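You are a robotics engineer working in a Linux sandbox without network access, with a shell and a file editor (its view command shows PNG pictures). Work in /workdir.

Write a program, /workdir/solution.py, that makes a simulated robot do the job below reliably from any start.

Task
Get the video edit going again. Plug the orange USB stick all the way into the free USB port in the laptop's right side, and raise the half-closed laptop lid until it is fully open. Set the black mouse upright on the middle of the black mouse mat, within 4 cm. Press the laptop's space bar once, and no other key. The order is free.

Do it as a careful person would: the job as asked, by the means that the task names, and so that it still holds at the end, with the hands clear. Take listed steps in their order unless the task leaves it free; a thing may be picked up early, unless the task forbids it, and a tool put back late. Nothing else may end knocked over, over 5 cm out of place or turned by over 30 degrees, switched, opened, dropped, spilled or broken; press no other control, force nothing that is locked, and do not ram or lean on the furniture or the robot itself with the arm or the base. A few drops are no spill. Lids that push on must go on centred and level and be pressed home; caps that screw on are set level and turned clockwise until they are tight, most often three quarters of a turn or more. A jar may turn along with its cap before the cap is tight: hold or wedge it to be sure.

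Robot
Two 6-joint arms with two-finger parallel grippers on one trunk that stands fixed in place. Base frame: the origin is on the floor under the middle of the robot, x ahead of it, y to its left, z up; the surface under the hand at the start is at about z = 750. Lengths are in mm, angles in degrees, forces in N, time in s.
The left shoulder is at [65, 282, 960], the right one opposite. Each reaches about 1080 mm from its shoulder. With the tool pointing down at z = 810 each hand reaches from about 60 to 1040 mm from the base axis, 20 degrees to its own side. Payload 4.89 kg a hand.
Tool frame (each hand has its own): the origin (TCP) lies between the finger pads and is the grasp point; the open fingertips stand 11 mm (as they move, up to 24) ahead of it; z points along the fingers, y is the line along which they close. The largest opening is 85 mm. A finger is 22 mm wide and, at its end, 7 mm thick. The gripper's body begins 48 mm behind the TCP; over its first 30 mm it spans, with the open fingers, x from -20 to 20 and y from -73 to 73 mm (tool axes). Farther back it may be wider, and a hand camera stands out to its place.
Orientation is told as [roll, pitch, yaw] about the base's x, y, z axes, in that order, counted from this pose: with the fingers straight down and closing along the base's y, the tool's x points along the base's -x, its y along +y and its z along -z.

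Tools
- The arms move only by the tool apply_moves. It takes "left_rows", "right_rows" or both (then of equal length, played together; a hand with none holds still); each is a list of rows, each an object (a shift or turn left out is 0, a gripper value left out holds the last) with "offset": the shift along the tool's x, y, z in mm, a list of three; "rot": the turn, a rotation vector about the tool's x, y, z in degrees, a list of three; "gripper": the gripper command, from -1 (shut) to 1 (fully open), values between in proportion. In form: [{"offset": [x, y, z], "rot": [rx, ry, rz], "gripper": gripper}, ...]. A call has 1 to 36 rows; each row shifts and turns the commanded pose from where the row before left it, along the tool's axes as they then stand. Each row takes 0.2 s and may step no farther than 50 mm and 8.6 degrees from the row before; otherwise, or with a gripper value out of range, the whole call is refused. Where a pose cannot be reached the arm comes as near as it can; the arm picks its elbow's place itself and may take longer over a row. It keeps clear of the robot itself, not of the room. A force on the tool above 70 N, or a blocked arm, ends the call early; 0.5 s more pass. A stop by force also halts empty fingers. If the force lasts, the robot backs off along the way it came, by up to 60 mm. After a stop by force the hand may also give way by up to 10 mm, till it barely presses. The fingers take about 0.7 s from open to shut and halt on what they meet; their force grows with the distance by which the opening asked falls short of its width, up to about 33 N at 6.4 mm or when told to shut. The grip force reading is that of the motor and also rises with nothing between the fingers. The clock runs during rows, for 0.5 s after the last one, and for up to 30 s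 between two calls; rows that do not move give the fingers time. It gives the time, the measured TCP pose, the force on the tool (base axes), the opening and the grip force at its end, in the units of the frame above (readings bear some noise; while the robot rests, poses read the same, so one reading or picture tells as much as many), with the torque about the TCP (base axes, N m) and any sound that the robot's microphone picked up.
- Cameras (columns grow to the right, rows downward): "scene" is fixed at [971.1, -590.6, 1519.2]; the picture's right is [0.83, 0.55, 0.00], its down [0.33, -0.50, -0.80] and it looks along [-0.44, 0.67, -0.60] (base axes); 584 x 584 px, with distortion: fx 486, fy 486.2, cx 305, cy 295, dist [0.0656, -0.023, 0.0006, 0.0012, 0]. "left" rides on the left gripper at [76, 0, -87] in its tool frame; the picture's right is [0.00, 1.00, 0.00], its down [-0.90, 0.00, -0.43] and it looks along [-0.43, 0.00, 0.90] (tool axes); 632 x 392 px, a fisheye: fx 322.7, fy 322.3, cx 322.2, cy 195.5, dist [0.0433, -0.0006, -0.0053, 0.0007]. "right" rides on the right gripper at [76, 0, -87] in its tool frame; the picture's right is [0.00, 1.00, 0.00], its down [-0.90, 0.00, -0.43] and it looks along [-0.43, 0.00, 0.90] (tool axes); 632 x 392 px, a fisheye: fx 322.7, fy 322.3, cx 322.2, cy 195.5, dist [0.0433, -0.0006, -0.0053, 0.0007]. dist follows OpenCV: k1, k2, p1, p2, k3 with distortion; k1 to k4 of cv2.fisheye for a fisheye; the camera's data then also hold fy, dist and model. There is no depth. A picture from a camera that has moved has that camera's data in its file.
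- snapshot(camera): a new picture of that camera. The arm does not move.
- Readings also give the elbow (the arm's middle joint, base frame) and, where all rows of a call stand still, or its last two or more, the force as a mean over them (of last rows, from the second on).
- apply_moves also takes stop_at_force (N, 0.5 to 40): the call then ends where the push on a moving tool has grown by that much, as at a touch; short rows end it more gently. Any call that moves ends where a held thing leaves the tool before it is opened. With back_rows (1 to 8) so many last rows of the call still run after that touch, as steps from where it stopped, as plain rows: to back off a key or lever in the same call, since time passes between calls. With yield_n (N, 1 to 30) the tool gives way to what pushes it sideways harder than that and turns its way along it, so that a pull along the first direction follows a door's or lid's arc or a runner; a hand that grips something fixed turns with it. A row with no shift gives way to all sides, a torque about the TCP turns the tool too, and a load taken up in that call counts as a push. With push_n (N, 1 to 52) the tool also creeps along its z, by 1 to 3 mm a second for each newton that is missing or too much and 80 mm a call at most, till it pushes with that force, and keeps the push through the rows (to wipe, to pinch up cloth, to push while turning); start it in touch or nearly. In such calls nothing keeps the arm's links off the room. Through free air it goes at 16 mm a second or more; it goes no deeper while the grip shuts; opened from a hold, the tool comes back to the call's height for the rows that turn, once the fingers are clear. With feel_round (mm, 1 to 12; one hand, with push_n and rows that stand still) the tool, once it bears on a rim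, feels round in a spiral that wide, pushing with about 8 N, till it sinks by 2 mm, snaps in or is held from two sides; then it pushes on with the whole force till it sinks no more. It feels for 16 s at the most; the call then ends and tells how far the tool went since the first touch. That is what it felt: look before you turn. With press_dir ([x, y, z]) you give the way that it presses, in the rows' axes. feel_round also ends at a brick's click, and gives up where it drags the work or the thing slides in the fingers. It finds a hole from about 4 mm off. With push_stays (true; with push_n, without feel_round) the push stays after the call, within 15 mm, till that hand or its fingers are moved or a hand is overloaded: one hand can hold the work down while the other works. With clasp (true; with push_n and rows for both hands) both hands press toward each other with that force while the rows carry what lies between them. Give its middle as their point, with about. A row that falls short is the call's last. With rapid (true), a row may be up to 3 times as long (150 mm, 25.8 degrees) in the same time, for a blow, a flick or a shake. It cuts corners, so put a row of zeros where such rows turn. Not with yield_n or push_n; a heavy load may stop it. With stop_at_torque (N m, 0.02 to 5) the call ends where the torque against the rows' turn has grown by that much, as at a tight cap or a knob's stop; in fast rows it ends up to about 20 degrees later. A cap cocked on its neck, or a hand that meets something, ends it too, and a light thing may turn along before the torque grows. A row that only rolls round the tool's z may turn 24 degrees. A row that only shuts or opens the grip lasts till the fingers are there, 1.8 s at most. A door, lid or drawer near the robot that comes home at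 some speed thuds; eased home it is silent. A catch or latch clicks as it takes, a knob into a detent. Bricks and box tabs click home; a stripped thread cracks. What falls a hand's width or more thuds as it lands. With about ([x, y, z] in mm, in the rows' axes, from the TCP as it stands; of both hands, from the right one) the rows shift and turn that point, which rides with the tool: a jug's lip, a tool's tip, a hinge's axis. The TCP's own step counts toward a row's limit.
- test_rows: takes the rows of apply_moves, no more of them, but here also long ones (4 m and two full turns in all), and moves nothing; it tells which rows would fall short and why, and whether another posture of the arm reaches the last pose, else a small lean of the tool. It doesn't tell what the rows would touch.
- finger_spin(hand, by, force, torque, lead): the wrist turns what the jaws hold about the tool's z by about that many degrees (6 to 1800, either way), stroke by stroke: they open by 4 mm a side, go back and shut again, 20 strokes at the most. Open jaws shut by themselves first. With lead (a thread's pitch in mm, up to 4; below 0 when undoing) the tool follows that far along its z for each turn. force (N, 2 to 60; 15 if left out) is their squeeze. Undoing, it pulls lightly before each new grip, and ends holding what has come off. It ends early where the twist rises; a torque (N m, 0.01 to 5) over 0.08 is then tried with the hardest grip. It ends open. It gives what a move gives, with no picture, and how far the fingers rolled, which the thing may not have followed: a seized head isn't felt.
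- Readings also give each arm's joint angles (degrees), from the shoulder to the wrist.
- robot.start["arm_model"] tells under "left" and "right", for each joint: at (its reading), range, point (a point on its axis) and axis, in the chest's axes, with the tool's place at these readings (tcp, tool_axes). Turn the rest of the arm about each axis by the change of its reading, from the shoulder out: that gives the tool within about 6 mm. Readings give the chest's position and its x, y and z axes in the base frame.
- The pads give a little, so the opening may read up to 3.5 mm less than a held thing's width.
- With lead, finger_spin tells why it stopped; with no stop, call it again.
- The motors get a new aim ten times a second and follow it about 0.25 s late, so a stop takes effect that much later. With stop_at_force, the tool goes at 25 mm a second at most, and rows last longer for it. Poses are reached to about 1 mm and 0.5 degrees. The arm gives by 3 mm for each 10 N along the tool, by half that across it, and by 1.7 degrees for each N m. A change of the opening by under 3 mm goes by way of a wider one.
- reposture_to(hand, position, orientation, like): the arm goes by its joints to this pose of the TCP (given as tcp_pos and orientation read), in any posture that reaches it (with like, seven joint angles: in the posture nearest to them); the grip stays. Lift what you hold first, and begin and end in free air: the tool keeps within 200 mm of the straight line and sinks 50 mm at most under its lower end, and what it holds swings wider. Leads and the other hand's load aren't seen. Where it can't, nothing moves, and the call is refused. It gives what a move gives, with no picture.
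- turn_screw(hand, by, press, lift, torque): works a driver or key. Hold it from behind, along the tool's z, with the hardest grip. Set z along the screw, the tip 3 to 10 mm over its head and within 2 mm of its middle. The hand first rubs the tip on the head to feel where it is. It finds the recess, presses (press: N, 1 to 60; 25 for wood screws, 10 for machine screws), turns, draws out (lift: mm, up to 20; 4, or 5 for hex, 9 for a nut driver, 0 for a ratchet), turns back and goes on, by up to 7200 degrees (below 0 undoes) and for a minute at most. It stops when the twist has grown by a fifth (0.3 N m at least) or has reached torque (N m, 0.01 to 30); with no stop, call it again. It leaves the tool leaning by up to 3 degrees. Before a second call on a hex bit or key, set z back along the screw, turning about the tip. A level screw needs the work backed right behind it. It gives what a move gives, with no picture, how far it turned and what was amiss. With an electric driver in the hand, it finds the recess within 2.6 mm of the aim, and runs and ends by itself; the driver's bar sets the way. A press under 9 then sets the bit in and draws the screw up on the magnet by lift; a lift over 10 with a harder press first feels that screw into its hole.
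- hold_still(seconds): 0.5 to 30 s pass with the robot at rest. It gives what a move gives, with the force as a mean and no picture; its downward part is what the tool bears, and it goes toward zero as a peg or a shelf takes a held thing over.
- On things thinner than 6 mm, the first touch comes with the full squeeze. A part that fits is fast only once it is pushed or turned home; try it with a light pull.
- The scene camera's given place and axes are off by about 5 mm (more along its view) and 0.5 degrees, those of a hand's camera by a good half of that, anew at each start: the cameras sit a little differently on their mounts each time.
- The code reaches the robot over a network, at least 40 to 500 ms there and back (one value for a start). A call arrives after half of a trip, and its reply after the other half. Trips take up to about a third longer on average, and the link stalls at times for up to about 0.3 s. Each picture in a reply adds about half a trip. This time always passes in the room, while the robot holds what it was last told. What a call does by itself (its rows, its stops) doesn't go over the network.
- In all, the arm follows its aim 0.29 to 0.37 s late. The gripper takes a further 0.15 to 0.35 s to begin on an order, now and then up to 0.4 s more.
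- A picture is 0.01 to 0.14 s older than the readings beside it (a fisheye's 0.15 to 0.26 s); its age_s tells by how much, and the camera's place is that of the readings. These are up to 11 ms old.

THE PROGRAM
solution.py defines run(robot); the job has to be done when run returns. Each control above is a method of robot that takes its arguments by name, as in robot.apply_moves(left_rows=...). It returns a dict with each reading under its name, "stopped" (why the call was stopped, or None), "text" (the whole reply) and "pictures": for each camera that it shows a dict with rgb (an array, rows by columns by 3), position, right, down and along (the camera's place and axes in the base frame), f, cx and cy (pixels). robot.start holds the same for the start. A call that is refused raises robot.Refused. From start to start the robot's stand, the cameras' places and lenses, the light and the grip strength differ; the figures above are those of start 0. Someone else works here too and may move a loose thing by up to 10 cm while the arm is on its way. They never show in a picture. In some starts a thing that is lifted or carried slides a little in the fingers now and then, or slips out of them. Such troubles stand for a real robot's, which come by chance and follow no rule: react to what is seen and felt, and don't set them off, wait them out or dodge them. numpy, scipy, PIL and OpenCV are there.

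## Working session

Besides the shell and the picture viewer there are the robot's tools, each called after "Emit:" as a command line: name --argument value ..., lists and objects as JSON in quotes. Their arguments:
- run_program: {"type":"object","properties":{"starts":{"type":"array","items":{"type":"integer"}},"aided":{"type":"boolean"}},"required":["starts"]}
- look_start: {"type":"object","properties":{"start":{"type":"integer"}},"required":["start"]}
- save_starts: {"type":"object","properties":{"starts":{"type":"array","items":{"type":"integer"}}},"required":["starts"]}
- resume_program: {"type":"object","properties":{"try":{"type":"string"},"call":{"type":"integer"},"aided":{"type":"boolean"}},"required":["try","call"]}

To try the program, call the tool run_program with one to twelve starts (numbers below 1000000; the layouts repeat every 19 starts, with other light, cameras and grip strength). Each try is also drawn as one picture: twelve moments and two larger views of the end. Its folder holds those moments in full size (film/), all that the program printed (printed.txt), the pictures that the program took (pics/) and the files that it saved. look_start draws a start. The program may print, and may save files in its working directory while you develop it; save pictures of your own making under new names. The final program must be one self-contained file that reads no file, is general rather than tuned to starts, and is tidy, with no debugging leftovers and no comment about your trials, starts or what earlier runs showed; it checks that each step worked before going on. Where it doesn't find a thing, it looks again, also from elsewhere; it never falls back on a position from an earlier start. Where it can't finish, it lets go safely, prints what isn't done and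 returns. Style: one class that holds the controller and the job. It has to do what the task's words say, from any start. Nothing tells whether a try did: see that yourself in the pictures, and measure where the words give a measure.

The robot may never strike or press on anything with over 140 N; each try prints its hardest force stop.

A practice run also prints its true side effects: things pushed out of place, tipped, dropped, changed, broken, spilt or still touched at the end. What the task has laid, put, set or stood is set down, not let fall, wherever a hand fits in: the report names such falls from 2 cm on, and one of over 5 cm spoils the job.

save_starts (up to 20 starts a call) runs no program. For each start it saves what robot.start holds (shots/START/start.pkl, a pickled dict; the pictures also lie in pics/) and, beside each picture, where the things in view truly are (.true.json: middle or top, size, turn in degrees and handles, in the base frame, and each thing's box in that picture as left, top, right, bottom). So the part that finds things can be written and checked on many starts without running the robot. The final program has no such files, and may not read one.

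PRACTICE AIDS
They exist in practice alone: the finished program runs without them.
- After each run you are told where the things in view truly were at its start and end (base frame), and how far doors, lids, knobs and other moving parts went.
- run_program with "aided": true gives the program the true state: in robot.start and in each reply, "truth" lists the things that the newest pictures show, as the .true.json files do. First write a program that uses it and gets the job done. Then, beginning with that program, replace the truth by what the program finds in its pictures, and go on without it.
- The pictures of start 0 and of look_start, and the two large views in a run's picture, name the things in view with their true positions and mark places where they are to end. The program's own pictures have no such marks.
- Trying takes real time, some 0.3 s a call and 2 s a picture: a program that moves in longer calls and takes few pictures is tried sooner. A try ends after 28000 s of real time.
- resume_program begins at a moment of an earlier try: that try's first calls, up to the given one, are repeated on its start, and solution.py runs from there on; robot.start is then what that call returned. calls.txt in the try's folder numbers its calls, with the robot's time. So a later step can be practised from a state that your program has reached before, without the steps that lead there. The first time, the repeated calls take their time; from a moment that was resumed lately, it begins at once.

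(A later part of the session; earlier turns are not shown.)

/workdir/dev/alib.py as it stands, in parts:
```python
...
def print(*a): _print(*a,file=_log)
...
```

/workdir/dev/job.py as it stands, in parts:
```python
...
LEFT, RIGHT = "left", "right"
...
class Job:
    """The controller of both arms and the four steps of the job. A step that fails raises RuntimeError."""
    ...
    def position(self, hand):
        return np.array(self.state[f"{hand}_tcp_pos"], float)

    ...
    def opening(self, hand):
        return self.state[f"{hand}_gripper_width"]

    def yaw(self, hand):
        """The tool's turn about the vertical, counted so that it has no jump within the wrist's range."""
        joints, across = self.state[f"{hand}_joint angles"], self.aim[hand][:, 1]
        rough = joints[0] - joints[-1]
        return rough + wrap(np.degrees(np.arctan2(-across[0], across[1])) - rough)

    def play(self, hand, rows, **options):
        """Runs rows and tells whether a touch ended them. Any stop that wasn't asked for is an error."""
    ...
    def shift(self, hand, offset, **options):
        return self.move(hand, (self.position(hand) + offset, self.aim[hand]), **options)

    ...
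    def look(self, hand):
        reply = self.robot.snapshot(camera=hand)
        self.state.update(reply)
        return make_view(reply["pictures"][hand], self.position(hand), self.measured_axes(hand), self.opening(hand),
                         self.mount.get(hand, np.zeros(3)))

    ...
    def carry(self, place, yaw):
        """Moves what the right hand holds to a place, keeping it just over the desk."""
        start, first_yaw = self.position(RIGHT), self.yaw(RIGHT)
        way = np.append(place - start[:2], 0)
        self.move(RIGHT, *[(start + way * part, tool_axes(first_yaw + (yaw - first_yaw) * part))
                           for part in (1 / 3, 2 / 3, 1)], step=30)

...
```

Emit:
run_program --starts '[100,101,102,103,104,105,106,107,108,109,110,111]' --aided false

```text
start 100: the program ran to its end; ended at 177 s after 85 calls; force stops 0; side effects: none; picture: runs/029_start100/film.png
truly, at the start (base frame, mm): usb stick middle [537.0, -50.0, 754.0], turned 90.0 degrees; laptop lid middle [777.0, 250.0, 850.0], turned to 30.0 degrees (shut 0.0, open 108.0); computer mouse middle [435.0, -200.0, 761.0], turned -90.0 degrees; mouse mat top [701.0, -99.0, 753.0], turned -99.0 degrees
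truly, at the end (base frame, mm): usb stick middle [779.0, 56.0, 788.0], turned 0.0 degrees; laptop lid middle [943.0, 252.0, 893.0], turned to 135.0 degrees (shut 0.0, open 108.0); computer mouse middle [702.0, -99.0, 764.0], turned -90.0 degrees; mouse mat top [701.0, -99.0, 753.0], turned -99.0 degrees; space bar middle [760.0, 258.0, 788.0], slid to -0.0 (shut 0.0, open 1.0); flask lid middle [550.0, -470.0, 922.0], turned -90.0 degrees; mouse battery cover middle [678.0, -99.0, 778.0], turned -90.0 degrees; touchpad middle [701.0, 251.0, 776.0], slid to -0.0 (shut 0.0, open 1.0); coffee flask middle [550.0, -470.0, 837.0], turned -90.0 degrees; monitor screen middle [863.0, -331.0, 970.0], turned to -0.1 degrees (shut 0.0, open 20.0); left arrow key middle [756.0, 158.0, 787.0], slid to -0.0 (shut 0.0, open 1.0); second alt key middle [761.0, 195.0, 788.0], slid to -0.0 (shut 0.0, open 1.0); menu mouse button middle [732.0, -115.0, 777.0], slid to -0.0 (shut 0.0, open 1.0); second control key middle [761.0, 177.0, 788.0], slid to -0.0 (shut 0.0, open 1.0); down arrow key middle [757.0, 139.0, 787.0], slid to -0.0 (shut 0.0, open 1.0); home key middle [765.0, 158.0, 789.0], slid to -0.0 (shut 0.0, open 1.0)
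truly, parts that move: laptop lid turns from 0 (shut) to 108 (open) degrees: 30 at the start, 30 to 135 on the way, 135 at the end; touchpad slides from 0 (shut) to 1 (open) mm: -0 at the start, -0 to -0 on the way, -0 at the end; second shift key slides from 0 (shut) to 1 (open) mm: -0 at the start, -0 to -0 on the way, -0 at the end; enter key slides from 0 (shut) to 1 (open) mm: -0 at the start, -0 to -0 on the way, -0 at the end; space bar slides from 0 (shut) to 1 (open) mm: -0 at the start, -0 to -0 on the way, -0 at the end; second alt key slides from 0 (shut) to 1 (open) mm: -0 at the start, -0 to -0 on the way, -0 at the end; second control key slides from 0 (shut) to 1 (open) mm: -0 at the start, -0 to -0 on the way, -0 at the end; left arrow key slides from 0 (shut) to 1 (open) mm: -0 at the start, -0 to -0 on the way, -0 at the end
Not done: press the space bar once.

start 101: the program ran to its end; ended at 181 s after 83 calls; force stops 0; side effects: none; picture: runs/029_start101/film.png
truly, at the start (base frame, mm): usb stick middle [587.0, -50.0, 754.0], turned 90.0 degrees; laptop lid middle [827.0, 250.0, 850.0], turned to 30.0 degrees (shut 0.0, open 108.0); computer mouse middle [485.0, -200.0, 761.0], turned -90.0 degrees; mouse mat top [751.0, -99.0, 753.0], turned -99.0 degrees
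truly, at the end (base frame, mm): usb stick middle [828.0, 56.0, 788.0], turned 0.0 degrees; laptop lid middle [993.0, 251.0, 893.0], turned to 135.0 degrees (shut 0.0, open 108.0); computer mouse middle [753.0, -98.0, 764.0], turned -90.0 degrees; mouse mat top [751.0, -99.0, 753.0], turned -99.0 degrees; space bar middle [810.0, 258.0, 788.0], slid to -0.0 (shut 0.0, open 1.0); flask lid middle [600.0, -470.0, 922.0], turned -90.0 degrees; coffee flask middle [600.0, -470.0, 837.0], turned -90.0 degrees; mouse battery cover middle [729.0, -98.0, 778.0], turned -90.0 degrees; touchpad middle [751.0, 251.0, 776.0], slid to -0.0 (shut 0.0, open 1.0); menu mouse button middle [782.0, -113.0, 777.0], slid to -0.0 (shut 0.0, open 1.0); mouse mat middle [751.0, -99.0, 751.0], turned -99.0 degrees; left arrow key middle [806.0, 158.0, 787.0], slid to -0.0 (shut 0.0, open 1.0); second alt key middle [810.0, 195.0, 788.0], slid to -0.0 (shut 0.0, open 1.0); scroll wheel middle [785.0, -97.0, 778.0], turned to -0.0 degrees (shut 0.0, open 360.0); second control key middle [810.0, 177.0, 788.0], slid to -0.0 (shut 0.0, open 1.0); down arrow key middle [806.0, 139.0, 787.0], slid to -0.0 (shut 0.0, open 1.0)
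truly, parts that move: laptop lid turns from 0 (shut) to 108 (open) degrees: 30 at the start, 30 to 135 on the way, 135 at the end; touchpad slides from 0 (shut) to 1 (open) mm: -0 at the start, -0 to -0 on the way, -0 at the end; space bar slides from 0 (shut) to 1 (open) mm: -0 at the start, -0 to -0 on the way, -0 at the end; second alt key slides from 0 (shut) to 1 (open) mm: -0 at the start, -0 to -0 on the way, -0 at the end; second control key slides from 0 (shut) to 1 (open) mm: -0 at the start, -0 to -0 on the way, -0 at the end; alt key slides from 0 (shut) to 1 (open) mm: -0 at the start, -0 to -0 on the way, -0 at the end; menu key slides from 0 (shut) to 1 (open) mm: -0 at the start, -0 to -0 on the way, -0 at the end; second shift key slides from 0 (shut) to 1 (open) mm: -0 at the start, -0 to -0 on the way, -0 at the end
All four steps are done.

start 102: the program ran to its end; ended at 151 s after 83 calls; force stops 0; side effects: none; picture: runs/029_start102/film.png
truly, at the start (base frame, mm): usb stick middle [537.0, -100.0, 754.0], turned 90.0 degrees; laptop lid middle [777.0, 200.0, 850.0], turned to 30.0 degrees (shut 0.0, open 108.0); computer mouse middle [435.0, -250.0, 761.0], turned -90.0 degrees; mouse mat top [701.0, -149.0, 753.0], turned -99.0 degrees; main mouse button middle [465.0, -236.0, 775.0], slid to -0.0 (shut 0.0, open 1.0); scroll wheel middle [467.0, -250.0, 775.0], turned to -0.0 degrees (shut 0.0, open 360.0); menu mouse button middle [465.0, -265.0, 774.0], slid to -0.0 (shut 0.0, open 1.0); mouse battery cover middle [411.0, -250.0, 775.0], turned -90.0 degrees; flask lid middle [550.0, -520.0, 922.0], turned -90.0 degrees; monitor screen middle [863.0, -381.0, 970.0], turned to -0.1 degrees (shut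 0.0, open 20.0)
truly, at the end (base frame, mm): usb stick middle [776.0, 4.0, 788.0], turned 0.0 degrees; laptop lid middle [942.0, 199.0, 893.0], turned to 135.0 degrees (shut 0.0, open 108.0); computer mouse middle [699.0, -149.0, 764.0], turned -90.0 degrees; mouse mat top [701.0, -149.0, 753.0], turned -99.0 degrees; space bar middle [759.0, 207.0, 788.0], slid to -0.0 (shut 0.0, open 1.0); flask lid middle [550.0, -520.0, 922.0], turned -90.0 degrees; mouse battery cover middle [676.0, -149.0, 778.0], turned -90.0 degrees; touchpad middle [700.0, 200.0, 776.0], slid to -0.0 (shut 0.0, open 1.0); menu mouse button middle [729.0, -164.0, 777.0], slid to -0.0 (shut 0.0, open 1.0); scroll wheel middle [731.0, -149.0, 778.0], turned to -0.0 degrees (shut 0.0, open 360.0); main mouse button middle [729.0, -136.0, 778.0], slid to -0.0 (shut 0.0, open 1.0); mouse mat middle [701.0, -149.0, 751.0], turned -99.0 degrees; second alt key middle [759.0, 144.0, 788.0], slid to -0.0 (shut 0.0, open 1.0); alt key middle [759.0, 269.0, 788.0], slid to -0.0 (shut 0.0, open 1.0); laptop middle [766.0, 200.0, 781.0], turned -90.0 degrees; second control key middle [759.0, 125.0, 788.0], slid to -0.0 (shut 0.0, open 1.0)
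truly, parts that move: laptop lid turns from 0 (shut) to 108 (open) degrees: 30 at the start, 30 to 135 on the way, 135 at the end; main mouse button slides from 0 (shut) to 1 (open) mm: -0 at the start, -0 to -0 on the way, -0 at the end; scroll wheel turns from 0 (shut) to 360 (open) degrees: -0 at the start, -0 to -0 on the way, -0 at the end; menu mouse button slides from 0 (shut) to 1 (open) mm: -0 at the start, -0 to -0 on the way, -0 at the end; monitor screen turns from 0 (shut) to 20 (open) degrees: -0.1 at the start, -0.1 to -0.1 on the way, -0.1 at the end; touchpad slides from 0 (shut) to 1 (open) mm: -0 at the start, -0 to -0 on the way, -0 at the end; right arrow key slides from 0 (shut) to 1 (open) mm: -0 at the start, -0 to -0 on the way, -0 at the end; second shift key slides from 0 (shut) to 1 (open) mm: -0 at the start, -0 to -0 on the way, -0 at the end
All four steps are done.

start 103: the program ran to its end; ended at 254 s after 136 calls; force stops 0; side effects: mouse mat tipped; mouse mat was pushed out of place; picture: runs/029_start103/film.png
truly, at the start (base frame, mm): usb stick middle [537.0, -50.0, 754.0], turned 90.0 degrees; laptop lid middle [777.0, 250.0, 850.0], turned to 30.0 degrees (shut 0.0, open 108.0); computer mouse middle [435.0, -200.0, 761.0], turned -90.0 degrees; mouse mat top [701.0, -99.0, 753.0], turned -99.0 degrees; mouse battery cover middle [411.0, -200.0, 775.0], turned -90.0 degrees
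truly, at the end (base frame, mm): usb stick middle [777.0, 55.0, 787.0], turned 0.0 degrees; laptop lid middle [942.0, 249.0, 893.0], turned to 135.0 degrees (shut 0.0, open 108.0); computer mouse middle [698.0, -99.0, 761.0], turned -93.0 degrees; mouse mat top [839.0, -68.0, 789.0], turned -97.0 degrees; space bar middle [759.0, 257.0, 788.0], slid to -0.0 (shut 0.0, open 1.0); flask lid middle [550.0, -470.0, 922.0], turned -90.0 degrees; mouse battery cover middle [675.0, -98.0, 776.0], turned -91.0 degrees; touchpad middle [700.0, 250.0, 776.0], slid to -0.0 (shut 0.0, open 1.0); coffee flask middle [550.0, -470.0, 837.0], turned -90.0 degrees; monitor screen middle [863.0, -331.0, 970.0], turned to -0.2 degrees (shut 0.0, open 20.0); menu mouse button middle [727.0, -116.0, 774.0], slid to -0.0 (shut 0.0, open 1.0); second alt key middle [759.0, 194.0, 788.0], slid to -0.0 (shut 0.0, open 1.0); left arrow key middle [754.0, 157.0, 787.0], slid to -0.0 (shut 0.0, open 1.0); second control key middle [759.0, 176.0, 788.0], slid to -0.0 (shut 0.0, open 1.0); down arrow key middle [754.0, 138.0, 787.0], slid to -0.0 (shut 0.0, open 1.0); home key middle [763.0, 157.0, 789.0], slid to -0.0 (shut 0.0, open 1.0)
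truly, parts that move: laptop lid turns from 0 (shut) to 108 (open) degrees: 30 at the start, 30 to 135 on the way, 135 at the end; touchpad slides from 0 (shut) to 1 (open) mm: -0 at the start, -0 to -0 on the way, -0 at the end; space bar slides from 0 (shut) to 1 (open) mm: -0 at the start, -0 to -0 on the way, -0 at the end; control key slides from 0 (shut) to 1 (open) mm: -0 at the start, -0 to -0 on the way, -0 at the end; second alt key slides from 0 (shut) to 1 (open) mm: -0 at the start, -0 to -0 on the way, -0 at the end; alt key slides from 0 (shut) to 1 (open) mm: -0 at the start, -0 to -0 on the way, -0 at the end; second control key slides from 0 (shut) to 1 (open) mm: -0 at the start, -0 to -0 on the way, -0 at the end; letter n key slides from 0 (shut) to 1 (open) mm: -0 at the start, -0 to -0 on the way, -0 at the end
plug_stick: the stick is no longer in sight
set_mouse: the mouse is not on the mat's middle
set_mouse: the mouse mat is not in sight
set_mouse: the mouse mat is not in sight
set_mouse: the mouse mat is not in sight
set_mouse: the mouse mat is not in sight
Not done: set the mouse on its mat.

start 104: the program ran to its end; ended at 186 s after 82 calls; force stops 0; side effects: none; picture: runs/029_start104/film.png
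truly, at the start (base frame, mm): usb stick middle [587.0, -50.0, 754.0], turned 90.0 degrees; laptop lid middle [827.0, 250.0, 850.0], turned to 30.0 degrees (shut 0.0, open 108.0); computer mouse middle [485.0, -200.0, 761.0], turned -90.0 degrees; mouse mat top [751.0, -99.0, 753.0], turned -99.0 degrees
truly, at the end (base frame, mm): usb stick middle [827.0, 55.0, 787.0], turned 0.0 degrees; laptop lid middle [992.0, 249.0, 893.0], turned to 135.0 degrees (shut 0.0, open 108.0); computer mouse middle [752.0, -98.0, 764.0], turned -90.0 degrees; mouse mat top [751.0, -99.0, 753.0], turned -98.0 degrees; space bar middle [809.0, 257.0, 788.0], slid to -0.0 (shut 0.0, open 1.0); flask lid middle [600.0, -470.0, 922.0], turned -90.0 degrees; coffee flask middle [600.0, -470.0, 837.0], turned -90.0 degrees; mouse battery cover middle [728.0, -98.0, 778.0], turned -90.0 degrees; touchpad middle [750.0, 250.0, 776.0], slid to -0.0 (shut 0.0, open 1.0); left arrow key middle [804.0, 157.0, 787.0], slid to -0.0 (shut 0.0, open 1.0); second alt key middle [809.0, 194.0, 788.0], slid to -0.0 (shut 0.0, open 1.0); menu mouse button middle [781.0, -113.0, 777.0], slid to -0.0 (shut 0.0, open 1.0); second control key middle [809.0, 176.0, 788.0], slid to -0.0 (shut 0.0, open 1.0); down arrow key middle [804.0, 138.0, 787.0], slid to -0.0 (shut 0.0, open 1.0); mouse mat middle [751.0, -99.0, 751.0], turned -98.0 degrees; scroll wheel middle [784.0, -98.0, 778.0], turned to -0.0 degrees (shut 0.0, open 360.0)
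truly, parts that move: laptop lid turns from 0 (shut) to 108 (open) degrees: 30 at the start, 30 to 135 on the way, 135 at the end; touchpad slides from 0 (shut) to 1 (open) mm: -0 at the start, -0 to -0 on the way, -0 at the end; control key slides from 0 (shut) to 1 (open) mm: -0 at the start, -0 to -0 on the way, -0 at the end; space bar slides from 0 (shut) to 1 (open) mm: -0 at the start, -0 to -0 on the way, -0 at the end; second alt key slides from 0 (shut) to 1 (open) mm: -0 at the start, -0 to -0 on the way, -0 at the end; second control key slides from 0 (shut) to 1 (open) mm: -0 at the start, -0 to -0 on the way, -0 at the end; alt key slides from 0 (shut) to 1 (open) mm: -0 at the start, -0 to -0 on the way, -0 at the end; menu key slides from 0 (shut) to 1 (open) mm: -0 at the start, -0 to -0 on the way, -0 at the end
All four steps are done.

start 105: the program ran to its end; ended at 169 s after 83 calls; force stops 0; side effects: none; picture: runs/029_start105/film.png
truly, at the start (base frame, mm): usb stick middle [537.0, -100.0, 754.0], turned 90.0 degrees; laptop lid middle [777.0, 200.0, 850.0], turned to 30.0 degrees (shut 0.0, open 108.0); computer mouse middle [435.0, -250.0, 761.0], turned -90.0 degrees; mouse mat top [701.0, -149.0, 753.0], turned -99.0 degrees; main mouse button middle [465.0, -236.0, 775.0], slid to -0.0 (shut 0.0, open 1.0); mouse battery cover middle [411.0, -250.0, 775.0], turned -90.0 degrees; scroll wheel middle [467.0, -250.0, 775.0], turned to -0.0 degrees (shut 0.0, open 360.0); menu mouse button middle [465.0, -265.0, 774.0], slid to -0.0 (shut 0.0, open 1.0)
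truly, at the end (base frame, mm): usb stick middle [775.0, 5.0, 788.0], turned -1.0 degrees; laptop lid middle [941.0, 199.0, 893.0], turned to 135.0 degrees (shut 0.0, open 108.0); computer mouse middle [702.0, -150.0, 764.0], turned -90.0 degrees; mouse mat top [701.0, -149.0, 753.0], turned -98.0 degrees; space bar middle [759.0, 208.0, 788.0], slid to -0.0 (shut 0.0, open 1.0); flask lid middle [550.0, -520.0, 922.0], turned -90.0 degrees; mouse battery cover middle [678.0, -150.0, 778.0], turned -90.0 degrees; touchpad middle [699.0, 201.0, 776.0], slid to -0.0 (shut 0.0, open 1.0); menu mouse button middle [731.0, -165.0, 777.0], slid to -0.0 (shut 0.0, open 1.0); scroll wheel middle [734.0, -150.0, 778.0], turned to -0.0 degrees (shut 0.0, open 360.0); main mouse button middle [731.0, -136.0, 778.0], slid to -0.0 (shut 0.0, open 1.0); mouse mat middle [701.0, -149.0, 751.0], turned -98.0 degrees; second alt key middle [758.0, 145.0, 788.0], slid to -0.0 (shut 0.0, open 1.0); second control key middle [758.0, 126.0, 788.0], slid to -0.0 (shut 0.0, open 1.0); laptop middle [766.0, 201.0, 781.0], turned -91.0 degrees; alt key middle [759.0, 271.0, 788.0], slid to -0.0 (shut 0.0, open 1.0)
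truly, parts that move: laptop lid turns from 0 (shut) to 108 (open) degrees: 30 at the start, 30 to 135 on the way, 135 at the end; main mouse button slides from 0 (shut) to 1 (open) mm: -0 at the start, -0 to -0 on the way, -0 at the end; scroll wheel turns from 0 (shut) to 360 (open) degrees: -0 at the start, -0 to -0 on the way, -0 at the end; menu mouse button slides from 0 (shut) to 1 (open) mm: -0 at the start, -0 to -0 on the way, -0 at the end; touchpad slides from 0 (shut) to 1 (open) mm: -0 at the start, -0 to -0 on the way, -0 at the end; down arrow key slides from 0 (shut) to 1 (open) mm: -0 at the start, -0 to -0 on the way, -0 at the end; up arrow key slides from 0 (shut) to 1 (open) mm: -0 at the start, -0 to -0 on the way, -0 at the end; right arrow key slides from 0 (shut) to 1 (open) mm: -0 at the start, -0 to -0 on the way, -0 at the end
All four steps are done.

start 106: the program ran to its end; ended at 178 s after 81 calls; force stops 0; side effects: none; picture: runs/029_start106/film.png
truly, at the start (base frame, mm): usb stick middle [537.0, -50.0, 754.0], turned 90.0 degrees; laptop lid middle [777.0, 250.0, 850.0], turned to 30.0 degrees (shut 0.0, open 108.0); computer mouse middle [435.0, -200.0, 761.0], turned -90.0 degrees; mouse mat top [701.0, -99.0, 753.0], turned -99.0 degrees
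truly, at the end (base frame, mm): usb stick middle [777.0, 55.0, 789.0], turned 0.0 degrees; laptop lid middle [942.0, 250.0, 893.0], turned to 135.0 degrees (shut 0.0, open 108.0); computer mouse middle [702.0, -98.0, 764.0], turned -90.0 degrees; mouse mat top [701.0, -99.0, 753.0], turned -98.0 degrees; space bar middle [759.0, 258.0, 788.0], slid to -0.0 (shut 0.0, open 1.0); flask lid middle [550.0, -470.0, 922.0], turned -90.0 degrees; mouse battery cover middle [678.0, -98.0, 778.0], turned -90.0 degrees; touchpad middle [700.0, 251.0, 776.0], slid to -0.0 (shut 0.0, open 1.0); coffee flask middle [550.0, -470.0, 837.0], turned -90.0 degrees; monitor screen middle [863.0, -331.0, 970.0], turned to -0.1 degrees (shut 0.0, open 20.0); menu mouse button middle [732.0, -113.0, 777.0], slid to -0.0 (shut 0.0, open 1.0); second alt key middle [759.0, 195.0, 788.0], slid to -0.0 (shut 0.0, open 1.0); left arrow key middle [755.0, 158.0, 787.0], slid to -0.0 (shut 0.0, open 1.0); second control key middle [759.0, 176.0, 788.0], slid to -0.0 (shut 0.0, open 1.0); down arrow key middle [755.0, 139.0, 787.0], slid to -0.0 (shut 0.0, open 1.0); scroll wheel middle [734.0, -98.0, 778.0], turned to -0.0 degrees (shut 0.0, open 360.0)
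truly, parts that move: laptop lid turns from 0 (shut) to 108 (open) degrees: 30 at the start, 30 to 135 on the way, 135 at the end; touchpad slides from 0 (shut) to 1 (open) mm: -0 at the start, -0 to -0 on the way, -0 at the end; space bar slides from 0 (shut) to 1 (open) mm: -0 at the start, -0 to -0 on the way, -0 at the end; control key slides from 0 (shut) to 1 (open) mm: -0 at the start, -0 to -0 on the way, -0 at the end; second alt key slides from 0 (shut) to 1 (open) mm: -0 at the start, -0 to -0 on the way, -0 at the end; alt key slides from 0 (shut) to 1 (open) mm: -0 at the start, -0 to -0 on the way, -0 at the end; second control key slides from 0 (shut) to 1 (open) mm: -0 at the start, -0 to -0 on the way, -0 at the end; letter n key slides from 0 (shut) to 1 (open) mm: -0 at the start, -0 to -0 on the way, -0 at the end
All four steps are done.

start 107: the program ran to its end; ended at 159 s after 83 calls; force stops 0; side effects: none; picture: runs/029_start107/film.png
truly, at the start (base frame, mm): usb stick middle [587.0, -50.0, 754.0], turned 90.0 degrees; laptop lid middle [827.0, 250.0, 850.0], turned to 30.0 degrees (shut 0.0, open 108.0); computer mouse middle [485.0, -200.0, 761.0], turned -90.0 degrees; mouse mat top [751.0, -99.0, 753.0], turned -99.0 degrees; space bar middle [808.0, 257.0, 788.0], slid to -0.0 (shut 0.0, open 1.0)
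truly, at the end (base frame, mm): usb stick middle [830.0, 56.0, 788.0], turned 0.0 degrees; laptop lid middle [994.0, 253.0, 893.0], turned to 135.0 degrees (shut 0.0, open 108.0); computer mouse middle [749.0, -99.0, 764.0], turned -90.0 degrees; mouse mat top [751.0, -99.0, 753.0], turned -99.0 degrees; space bar middle [811.0, 258.0, 788.0], slid to -0.0 (shut 0.0, open 1.0); flask lid middle [600.0, -470.0, 922.0], turned -90.0 degrees; coffee flask middle [600.0, -470.0, 837.0], turned -90.0 degrees; mouse battery cover middle [725.0, -99.0, 778.0], turned -90.0 degrees; touchpad middle [752.0, 251.0, 776.0], slid to -0.0 (shut 0.0, open 1.0); menu mouse button middle [779.0, -114.0, 777.0], slid to -0.0 (shut 0.0, open 1.0); scroll wheel middle [781.0, -99.0, 778.0], turned to -0.0 degrees (shut 0.0, open 360.0); mouse mat middle [751.0, -99.0, 751.0], turned -99.0 degrees; main mouse button middle [779.0, -85.0, 778.0], slid to -0.0 (shut 0.0, open 1.0); left arrow key middle [807.0, 158.0, 787.0], slid to -0.0 (shut 0.0, open 1.0); second alt key middle [811.0, 195.0, 788.0], slid to -0.0 (shut 0.0, open 1.0); second control key middle [812.0, 177.0, 788.0], slid to -0.0 (shut 0.0, open 1.0)
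truly, parts that move: laptop lid turns from 0 (shut) to 108 (open) degrees: 30 at the start, 30 to 135 on the way, 135 at the end; space bar slides from 0 (shut) to 1 (open) mm: -0 at the start, -0 to -0 on the way, -0 at the end; touchpad slides from 0 (shut) to 1 (open) mm: -0 at the start, -0 to -0 on the way, -0 at the end; alt key slides from 0 (shut) to 1 (open) mm: -0 at the start, -0 to -0 on the way, -0 at the end; menu key slides from 0 (shut) to 1 (open) mm: -0 at the start, -0 to -0 on the way, -0 at the end; function key slides from 0 (shut) to 1 (open) mm: -0 at the start, -0 to -0 on the way, -0 at the end; second alt key slides from 0 (shut) to 1 (open) mm: -0 at the start, -0 to -0 on the way, -0 at the end; control key slides from 0 (shut) to 1 (open) mm: -0 at the start, -0 to -0 on the way, -0 at the end
All four steps are done.

start 108: the program ran to its end; ended at 162 s after 85 calls; force stops 0; side effects: none; picture: runs/029_start108/film.png
truly, at the start (base frame, mm): usb stick middle [537.0, -100.0, 754.0], turned 90.0 degrees; laptop lid middle [777.0, 200.0, 850.0], turned to 30.0 degrees (shut 0.0, open 108.0); computer mouse middle [435.0, -250.0, 761.0], turned -90.0 degrees; mouse mat top [701.0, -149.0, 753.0], turned -99.0 degrees; flask lid middle [550.0, -520.0, 922.0], turned -90.0 degrees; monitor screen middle [863.0, -381.0, 970.0], turned to -0.1 degrees (shut 0.0, open 20.0); main mouse button middle [465.0, -236.0, 775.0], slid to -0.0 (shut 0.0, open 1.0); scroll wheel middle [467.0, -250.0, 775.0], turned to -0.0 degrees (shut 0.0, open 360.0); menu mouse button middle [465.0, -265.0, 774.0], slid to -0.0 (shut 0.0, open 1.0); mouse battery cover middle [411.0, -250.0, 775.0], turned -90.0 degrees
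truly, at the end (base frame, mm): usb stick middle [779.0, 6.0, 788.0], turned 0.0 degrees; laptop lid middle [943.0, 201.0, 893.0], turned to 135.0 degrees (shut 0.0, open 108.0); computer mouse middle [701.0, -147.0, 764.0], turned -90.0 degrees; mouse mat top [701.0, -149.0, 753.0], turned -99.0 degrees; space bar middle [760.0, 208.0, 788.0], slid to -0.0 (shut 0.0, open 1.0); flask lid middle [550.0, -520.0, 922.0], turned -90.0 degrees; mouse battery cover middle [677.0, -147.0, 778.0], turned -90.0 degrees; touchpad middle [701.0, 201.0, 776.0], slid to -0.0 (shut 0.0, open 1.0); menu mouse button middle [730.0, -162.0, 777.0], slid to -0.0 (shut 0.0, open 1.0); scroll wheel middle [733.0, -147.0, 778.0], turned to -0.0 degrees (shut 0.0, open 360.0); main mouse button middle [730.0, -134.0, 778.0], slid to -0.0 (shut 0.0, open 1.0); mouse mat middle [701.0, -149.0, 751.0], turned -99.0 degrees; second alt key middle [760.0, 145.0, 788.0], slid to -0.0 (shut 0.0, open 1.0); alt key middle [760.0, 271.0, 788.0], slid to -0.0 (shut 0.0, open 1.0); laptop middle [767.0, 201.0, 781.0], turned -90.0 degrees; second control key middle [760.0, 127.0, 788.0], slid to -0.0 (shut 0.0, open 1.0)
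truly, parts that move: laptop lid turns from 0 (shut) to 108 (open) degrees: 30 at the start, 30 to 135 on the way, 135 at the end; monitor screen turns from 0 (shut) to 20 (open) degrees: -0.1 at the start, -0.1 to -0.1 on the way, -0.1 at the end; main mouse button slides from 0 (shut) to 1 (open) mm: -0 at the start, -0 to -0 on the way, -0 at the end; scroll wheel turns from 0 (shut) to 360 (open) degrees: -0 at the start, -0 to -0 on the way, -0 at the end; menu mouse button slides from 0 (shut) to 1 (open) mm: -0 at the start, -0 to -0 on the way, -0 at the end; touchpad slides from 0 (shut) to 1 (open) mm: -0 at the start, -0 to -0 on the way, -0 at the end; space bar slides from 0 (shut) to 1 (open) mm: -0 at the start, -0 to -0 on the way, -0 at the end; control key slides from 0 (shut) to 1 (open) mm: -0 at the start, -0 to -0 on the way, -0 at the end
All four steps are done.

start 109: the program ran to its end; ended at 171 s after 81 calls; force stops 0; side effects: none; picture: runs/029_start109/film.png
truly, at the start (base frame, mm): usb stick middle [537.0, -50.0, 754.0], turned 90.0 degrees; laptop lid middle [777.0, 250.0, 850.0], turned to 30.0 degrees (shut 0.0, open 108.0); computer mouse middle [435.0, -200.0, 761.0], turned -90.0 degrees; mouse mat top [701.0, -99.0, 753.0], turned -99.0 degrees; flask lid middle [550.0, -470.0, 922.0], turned -90.0 degrees; main mouse button middle [465.0, -186.0, 775.0], slid to -0.0 (shut 0.0, open 1.0); scroll wheel middle [467.0, -200.0, 775.0], turned to -0.0 degrees (shut 0.0, open 360.0); menu mouse button middle [465.0, -215.0, 774.0], slid to -0.0 (shut 0.0, open 1.0); mouse battery cover middle [411.0, -200.0, 775.0], turned -90.0 degrees; monitor screen middle [863.0, -331.0, 970.0], turned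 to -0.1 degrees (shut 0.0, open 20.0)
truly, at the end (base frame, mm): usb stick middle [778.0, 55.0, 788.0], turned 0.0 degrees; laptop lid middle [942.0, 250.0, 893.0], turned to 135.0 degrees (shut 0.0, open 108.0); computer mouse middle [703.0, -101.0, 764.0], turned -90.0 degrees; mouse mat top [701.0, -99.0, 753.0], turned -99.0 degrees; space bar middle [759.0, 257.0, 788.0], slid to -0.0 (shut 0.0, open 1.0); flask lid middle [550.0, -470.0, 922.0], turned -90.0 degrees; mouse battery cover middle [679.0, -101.0, 778.0], turned -90.0 degrees; touchpad middle [700.0, 250.0, 776.0], slid to -0.0 (shut 0.0, open 1.0); coffee flask middle [550.0, -470.0, 837.0], turned -90.0 degrees; second alt key middle [759.0, 194.0, 788.0], slid to -0.0 (shut 0.0, open 1.0); left arrow key middle [755.0, 157.0, 787.0], slid to -0.0 (shut 0.0, open 1.0); menu mouse button middle [733.0, -116.0, 777.0], slid to -0.0 (shut 0.0, open 1.0); second control key middle [759.0, 176.0, 788.0], slid to -0.0 (shut 0.0, open 1.0); monitor screen middle [863.0, -331.0, 970.0], turned to -0.1 degrees (shut 0.0, open 20.0); down arrow key middle [755.0, 138.0, 787.0], slid to -0.0 (shut 0.0, open 1.0); home key middle [764.0, 157.0, 789.0], slid to -0.0 (shut 0.0, open 1.0)
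truly, parts that move: laptop lid turns from 0 (shut) to 108 (open) degrees: 30 at the start, 30 to 135 on the way, 135 at the end; main mouse button slides from 0 (shut) to 1 (open) mm: -0 at the start, -0 to -0 on the way, -0 at the end; scroll wheel turns from 0 (shut) to 360 (open) degrees: -0 at the start, -0 to -0 on the way, -0 at the end; menu mouse button slides from 0 (shut) to 1 (open) mm: -0 at the start, -0 to -0 on the way, -0 at the end; monitor screen turns from 0 (shut) to 20 (open) degrees: -0.1 at the start, -0.1 to -0.1 on the way, -0.1 at the end; touchpad slides from 0 (shut) to 1 (open) mm: -0 at the start, -0 to -0 on the way, -0 at the end; space bar slides from 0 (shut) to 1 (open) mm: -0 at the start, -0 to -0 on the way, -0 at the end; control key slides from 0 (shut) to 1 (open) mm: -0 at the start, -0 to -0 on the way, -0 at the end
All four steps are done.

start 110: the program ran to its end; ended at 160 s after 82 calls; force stops 0; side effects: none; picture: runs/029_start110/film.png
truly, at the start (base frame, mm): usb stick middle [587.0, -50.0, 754.0], turned 90.0 degrees; laptop lid middle [827.0, 250.0, 850.0], turned to 30.0 degrees (shut 0.0, open 108.0); computer mouse middle [485.0, -200.0, 761.0], turned -90.0 degrees; mouse mat top [751.0, -99.0, 753.0], turned -99.0 degrees
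truly, at the end (base frame, mm): usb stick middle [827.0, 55.0, 788.0], turned 0.0 degrees; laptop lid middle [992.0, 249.0, 893.0], turned to 135.0 degrees (shut 0.0, open 108.0); computer mouse middle [751.0, -101.0, 764.0], turned -90.0 degrees; mouse mat top [751.0, -99.0, 753.0], turned -99.0 degrees; space bar middle [809.0, 257.0, 788.0], slid to -0.0 (shut 0.0, open 1.0); flask lid middle [600.0, -470.0, 922.0], turned -90.0 degrees; coffee flask middle [600.0, -470.0, 837.0], turned -90.0 degrees; mouse battery cover middle [727.0, -101.0, 778.0], turned -90.0 degrees; touchpad middle [750.0, 250.0, 776.0], slid to -0.0 (shut 0.0, open 1.0); menu mouse button middle [781.0, -116.0, 777.0], slid to -0.0 (shut 0.0, open 1.0); left arrow key middle [805.0, 157.0, 787.0], slid to -0.0 (shut 0.0, open 1.0); second alt key middle [809.0, 194.0, 788.0], slid to -0.0 (shut 0.0, open 1.0); scroll wheel middle [783.0, -101.0, 778.0], turned to -0.0 degrees (shut 0.0, open 360.0); second control key middle [809.0, 175.0, 788.0], slid to -0.0 (shut 0.0, open 1.0); mouse mat middle [751.0, -99.0, 751.0], turned -99.0 degrees; down arrow key middle [804.0, 138.0, 787.0], slid to -0.0 (shut 0.0, open 1.0)
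truly, parts that move: laptop lid turns from 0 (shut) to 108 (open) degrees: 30 at the start, 30 to 135 on the way, 135 at the end; touchpad slides from 0 (shut) to 1 (open) mm: -0 at the start, -0 to -0 on the way, -0 at the end; right arrow key slides from 0 (shut) to 1 (open) mm: -0 at the start, -0 to -0 on the way, -0 at the end; end key slides from 0 (shut) to 1 (open) mm: -0 at the start, -0 to -0 on the way, -0 at the end; second shift key slides from 0 (shut) to 1 (open) mm: -0 at the start, -0 to -0 on the way, -0 at the end; space bar slides from 0 (shut) to 1 (open) mm: -0 at the start, -0 to -0 on the way, -0 at the end; second alt key slides from 0 (shut) to 1 (open) mm: -0 at the start, -0 to -0 on the way, -0 at the end; second control key slides from 0 (shut) to 1 (open) mm: -0 at the start, -0 to -0 on the way, -0 at the end
All four steps are done.

start 111: the program ran to its end; ended at 154 s after 87 calls; force stops 0; side effects: none; picture: runs/029_start111/film.png
truly, at the start (base frame, mm): usb stick middle [537.0, -100.0, 754.0], turned 90.0 degrees; laptop lid middle [777.0, 200.0, 850.0], turned to 30.0 degrees (shut 0.0, open 108.0); computer mouse middle [435.0, -250.0, 761.0], turned -90.0 degrees; mouse mat top [701.0, -149.0, 753.0], turned -99.0 degrees
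truly, at the end (base frame, mm): usb stick middle [777.0, 5.0, 788.0], turned 0.0 degrees; laptop lid middle [942.0, 200.0, 893.0], turned to 135.0 degrees (shut 0.0, open 108.0); computer mouse middle [700.0, -148.0, 764.0], turned -90.0 degrees; mouse mat top [701.0, -149.0, 753.0], turned -99.0 degrees; space bar middle [759.0, 207.0, 788.0], slid to -0.0 (shut 0.0, open 1.0); flask lid middle [550.0, -520.0, 922.0], turned -90.0 degrees; mouse battery cover middle [676.0, -148.0, 778.0], turned -90.0 degrees; touchpad middle [700.0, 200.0, 776.0], slid to -0.0 (shut 0.0, open 1.0); menu mouse button middle [730.0, -163.0, 777.0], slid to -0.0 (shut 0.0, open 1.0); scroll wheel middle [732.0, -148.0, 778.0], turned to -0.0 degrees (shut 0.0, open 360.0); main mouse button middle [730.0, -134.0, 778.0], slid to -0.0 (shut 0.0, open 1.0); mouse mat middle [701.0, -149.0, 751.0], turned -99.0 degrees; second alt key middle [759.0, 144.0, 788.0], slid to -0.0 (shut 0.0, open 1.0); alt key middle [759.0, 270.0, 788.0], slid to -0.0 (shut 0.0, open 1.0); laptop middle [766.0, 200.0, 781.0], turned -90.0 degrees; second control key middle [759.0, 126.0, 788.0], slid to -0.0 (shut 0.0, open 1.0)
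truly, parts that move: laptop lid turns from 0 (shut) to 108 (open) degrees: 30 at the start, 30 to 135 on the way, 135 at the end; touchpad slides from 0 (shut) to 1 (open) mm: -0 at the start, -0 to -0 on the way, -0 at the end; right arrow key slides from 0 (shut) to 1 (open) mm: -0 at the start, -0 to -0 on the way, -0 at the end; end key slides from 0 (shut) to 1 (open) mm: -0 at the start, -0 to -0 on the way, -0 at the end; second shift key slides from 0 (shut) to 1 (open) mm: -0 at the start, -0 to -0 on the way, -0 at the end; space bar slides from 0 (shut) to 1 (open) mm: -0 at the start, -0 to -0 on the way, -0 at the end; left arrow key slides from 0 (shut) to 1 (open) mm: -0 at the start, -0 to -0 on the way, -0 at the end; control key slides from 0 (shut) to 1 (open) mm: -0 at the start, -0 to -0 on the way, -0 at the end
All four steps are done.
```

```bash
cd /workdir; cp dev/job.py dev/job_029.py; ls runs/029_start103/pics | tr '\n' ' '; ls runs/029_start103/film; awk '{printf "%s:%s%s ", $1,$2,($4=="snapshot"?"*":"")}' runs/029_start103/calls.txt; echo; tail -12 runs/029_start100/calls.txt
```

```text
000_left.json 000_left.png 000_right.json 000_right.png 000_scene.json 000_scene.png 002_left.json 002_left.png 004_left.json 004_left.png 007_left.json 007_left.png 008_left.json 008_left.png 010_left.json 010_left.png 022_left.json 022_left.png 024_left.json 024_left.png 032_right.json 032_right.png 034_right.json 034_right.png 037_right.json 037_right.png 040_right.json 040_right.png 042_right.json 042_right.png 045_right.json 045_right.png 050_left.json 050_left.png 052_left.json 052_left.png 060_right.json 060_right.png 063_right.json 063_right.png 065_right.json 065_right.png 070_right.json 070_right.png 075_right.json 075_right.png 086_right.json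 086_right.png 091_right.json 091_right.png 094_right.json 094_right.png 096_right.json 096_right.png 099_right.json 099_right.png 111_right.json 111_right.png 114_right.json 114_right.png 116_right.json 116_right.png 119_right.json 119_right.png 121_right.json 121_right.png 125_right.json 125_right.png 127_right.json 127_right.png 129_right.json 129_right.png 132_right.json 132_right.png 135_right.json 135_right.png 138_right.json 138_right.png 140_right.json 140_right.png 142_right.json 142_right.png 146_right.json 146_right.png 148_right.json 148_right.png 150_right.json 150_right.png 152_right.json 152_right.png 156_left.json 156_left.png 158_left.json 158_left.png 00_0s.png
01_24s.png
02_42s.png
03_54s.png
04_76s.png
05_99s.png
06_118s.png
07_141s.png
08_168s.png
09_187s.png
10_221s.png
11_254s.png
1:3.0 2:3.0* 3:4.7 4:4.8* 5:8.8 6:8.9* 7:11.2* 8:13.4 9:13.5* 10:16.3 11:17.7 12:23.8 13:28.8 14:30.2 15:32.0 16:35.5 17:35.6* 18:37.3 19:37.4* 20:40.2 21:41.8 22:44.8 23:46.2 24:48.8 25:48.9* 26:50.5 27:50.6* 28:54.3 29:54.4* 30:61.1 31:61.2* 32:65.6 33:65.8* 34:68.7 35:68.8* 36:71.5 37:73.3 38:75.5 39:75.6* 40:77.3 41:77.4* 42:80.2 43:81.7 44:84.5 45:86.0 46:91.9 47:92.0* 48:98.9 49:99.0* 50:103.6 51:103.7* 52:105.7 53:108.5 54:110.1 55:110.2* 56:111.5 57:114.9 58:116.6 59:116.8* 60:118.0 61:119.2 62:120.4 63:121.5 64:126.0 65:128.4 66:129.8 67:131.4 68:131.5* 69:133.3 70:135.1 71:138.7 72:138.7* 73:141.3 74:141.5* 75:144.4 76:144.4* 77:149.5 78:149.6* 79:151.4 80:154.2 81:156.4 82:158.8 83:162.2 84:163.4 85:164.5 86:165.8 87:168.0 88:168.1* 89:171.4 90:173.6 91:173.7* 92:176.9 93:177.0* 94:180.8 95:180.9* 96:183.6 97:183.7* 98:186.9 99:189.0 100:189.1* 101:192.6 102:192.7* 103:196.6 104:196.7* 105:199.7 106:199.8* 107:202.9 108:205.1 109:205.2* 110:208.8 111:209.0* 112:213.1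 113:213.2* 114:216.0 115:216.1* 116:219.2 117:221.3 118:221.4* 119:224.8 120:224.8* 121:228.7 122:228.8* 123:231.5 124:231.6* 125:234.5 126:236.7 127:236.8* 128:238.4 129:238.5* 130:241.6 131:242.8 132:244.0 133:246.3 134:248.1 135:251.6 136:253.8 
74 156.4 s apply_moves
75 158.7 s apply_moves
76 158.9 s snapshot
77 160.8 s apply_moves
78 161.0 s snapshot
79 164.1 s apply_moves
80 165.3 s apply_moves
81 166.5 s apply_moves
82 168.9 s apply_moves
83 170.8 s apply_moves
84 174.4 s apply_moves
85 176.7 s apply_moves
```

View /workdir/runs/029_start103/film.png

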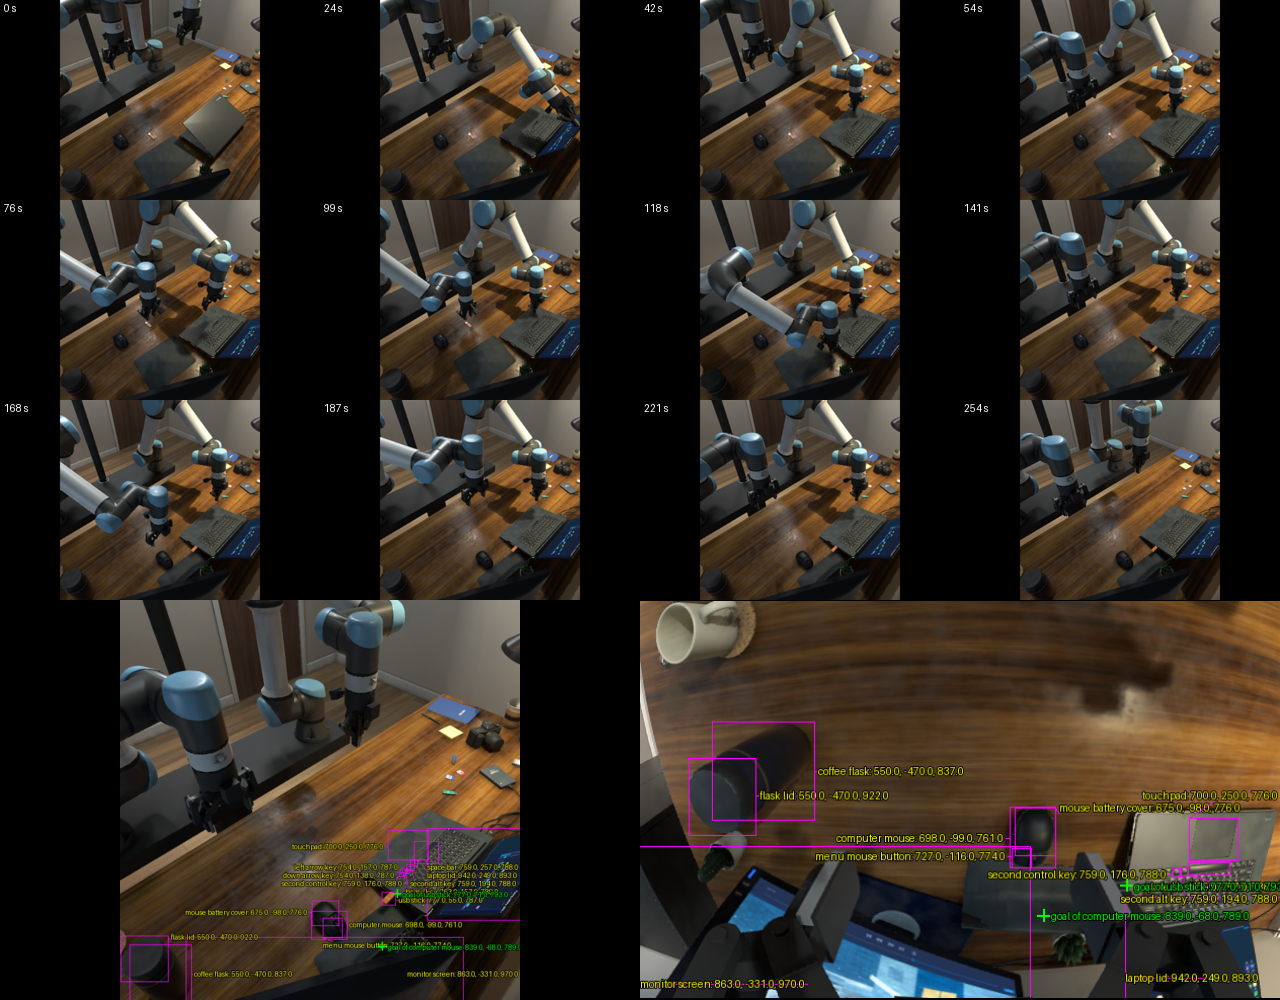

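```bash
cd /workdir; cat > dev/r1.py <<'E'


import pickle
def run(robot):
    np.set_printoptions(suppress=True, precision=1)
    j = Job(robot)
    def show(tag):
        v = j.look(RIGHT)
        cv2.imwrite('s_%s.png' % tag, j.state['pictures']['right']['rgb'][..., ::-1])
        print(tag, j.position(RIGHT), j.opening(RIGHT), j.state['right_force'], *[(t['name'], t.get('centre') or t.get('top'), t.get('yaw'), t.get('tilt')) for t in j.state['truth'] if t['name'] in ('computer mouse', 'mouse mat', 'scroll wheel', 'mouse battery cover')])
    show('a')
    j.play(RIGHT, [{}] * 3); show('b')
    j.shift(RIGHT, 16 * Z); show('c')
    p = j.position(RIGHT)[:2]
    for k in (0.15, 0.3, 0.45):
        j.carry(p + (np.array([701, -99]) - p) * k, j.yaw(RIGHT)); show('d%d' % (100 * k))
E
cat dev/job.py dev/r1.py > solution.py
```

```text
(no output)
```

Emit:
resume_program --try "runs/029_start103" --call 81 --aided true

```text
start 103: the program ran to its end; ended at 167 s after 11 calls; force stops 0; side effects: mouse is still touched; mouse cover is still touched; picture: runs/030_start103/film.png
truly, at the start (base frame, mm): usb stick middle [537.0, -50.0, 754.0], turned 90.0 degrees; laptop lid middle [777.0, 250.0, 850.0], turned to 30.0 degrees (shut 0.0, open 108.0); computer mouse middle [435.0, -200.0, 761.0], turned -90.0 degrees; mouse mat top [701.0, -99.0, 753.0], turned -99.0 degrees; mouse battery cover middle [411.0, -200.0, 775.0], turned -90.0 degrees
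truly, at the end (base frame, mm): usb stick middle [777.0, 54.0, 788.0], turned 0.0 degrees; laptop lid middle [942.0, 249.0, 893.0], turned to 135.0 degrees (shut 0.0, open 108.0); computer mouse middle [555.0, -155.0, 761.0], turned -92.0 degrees; mouse mat top [715.0, -93.0, 753.0], turned -97.0 degrees; space bar middle [760.0, 257.0, 788.0], slid to -0.0 (shut 0.0, open 1.0); mouse battery cover middle [531.0, -154.0, 775.0], turned -92.0 degrees; scroll wheel middle [587.0, -156.0, 775.0], turned to -0.1 degrees (shut 0.0, open 360.0); main mouse button middle [585.0, -142.0, 775.0], slid to -0.0 (shut 0.0, open 1.0); menu mouse button middle [584.0, -171.0, 774.0], slid to -0.0 (shut 0.0, open 1.0); function key middle [760.0, 357.0, 788.0], slid to -0.0 (shut 0.0, open 1.0); control key middle [760.0, 377.0, 788.0], slid to -0.0 (shut 0.0, open 1.0); menu key middle [760.0, 338.0, 788.0], slid to -0.0 (shut 0.0, open 1.0); alt key middle [760.0, 319.0, 788.0], slid to -0.0 (shut 0.0, open 1.0); shift key middle [779.0, 368.0, 792.0], slid to -0.0 (shut 0.0, open 1.0); letter z key middle [779.0, 338.0, 792.0], slid to -0.0 (shut 0.0, open 1.0); letter x key middle [779.0, 319.0, 792.0], slid to -0.0 (shut 0.0, open 1.0)
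truly, parts that move: laptop lid turns from 0 (shut) to 108 (open) degrees: 30 at the start, 30 to 135 on the way, 135 at the end; touchpad slides from 0 (shut) to 1 (open) mm: -0 at the start, -0 to -0 on the way, -0 at the end; main mouse button slides from 0 (shut) to 1 (open) mm: -0 at the start, -0 to -0 on the way, -0 at the end; scroll wheel turns from 0 (shut) to 360 (open) degrees: -0 at the start, -0.1 to -0 on the way, -0.1 at the end; menu mouse button slides from 0 (shut) to 1 (open) mm: -0 at the start, -0 to -0 on the way, -0 at the end; space bar slides from 0 (shut) to 1 (open) mm: -0 at the start, -0 to -0 on the way, -0 at the end; letter c key slides from 0 (shut) to 1 (open) mm: -0 at the start, -0 to -0 on the way, -0 at the end; letter d key slides from 0 (shut) to 1 (open) mm: -0 at the start, -0 to -0 on the way, -0 at the end
a [ 431.  -199.8  774.2] 64.8 [0.2, 0.2, 0.2] ('computer mouse', [435.0, -200.0, 761.0], -90.0, 0) ('mouse mat', [701.0, -99.0, 753.0], -99.0, None) ('mouse battery cover', [411.0, -199.0, 775.0], -90.0, 0) ('scroll wheel', [467.0, -200.0, 775.0], None, None)
b [ 431.  -199.8  774.2] 64.8 [-0.7, 0.0, 0.6] ('computer mouse', [435.0, -200.0, 761.0], -90.0, 0) ('mouse mat', [701.0, -99.0, 753.0], -99.0, None) ('mouse battery cover', [411.0, -199.0, 775.0], -90.0, 0) ('scroll wheel', [467.0, -200.0, 775.0], None, None)
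c [ 431.1 -199.7  791. ] 60.9 [0.0, -0.7, 0.1] ('computer mouse', [433.0, -200.0, 761.0], -92.0, 0) ('mouse mat', [701.0, -99.0, 753.0], -99.0, None) ('mouse battery cover', [409.0, -199.0, 775.0], -92.0, 0) ('scroll wheel', [465.0, -201.0, 775.0], None, None)
d15 [ 471.2 -184.6  790.8] 60.9 [-0.1, -0.5, 0.9] ('computer mouse', [473.0, -185.0, 761.0], -92.0, 0) ('mouse mat', [701.0, -99.0, 753.0], -99.0, None) ('mouse battery cover', [449.0, -184.0, 775.0], -92.0, 0) ('scroll wheel', [505.0, -186.0, 775.0], None, None)
d30 [ 512.9 -168.6  790.8] 60.9 [-1.1, 0.7, 3.4] ('computer mouse', [515.0, -169.0, 761.0], -92.0, 0) ('mouse mat', [701.0, -99.0, 753.0], -99.0, None) ('mouse battery cover', [491.0, -168.0, 775.0], -92.0, 0) ('scroll wheel', [547.0, -170.0, 775.0], None, None)
d45 [ 553.2 -154.8  791.1] 60.9 [-0.7, -0.4, 1.4] ('computer mouse', [555.0, -155.0, 761.0], -92.0, 0) ('mouse mat', [715.0, -93.0, 753.0], -97.0, None) ('mouse battery cover', [531.0, -154.0, 775.0], -92.0, 0) ('scroll wheel', [587.0, -156.0, 775.0], None, None) ('mouse mat', [715.0, -93.0, 751.0], -97.0, 0)
```

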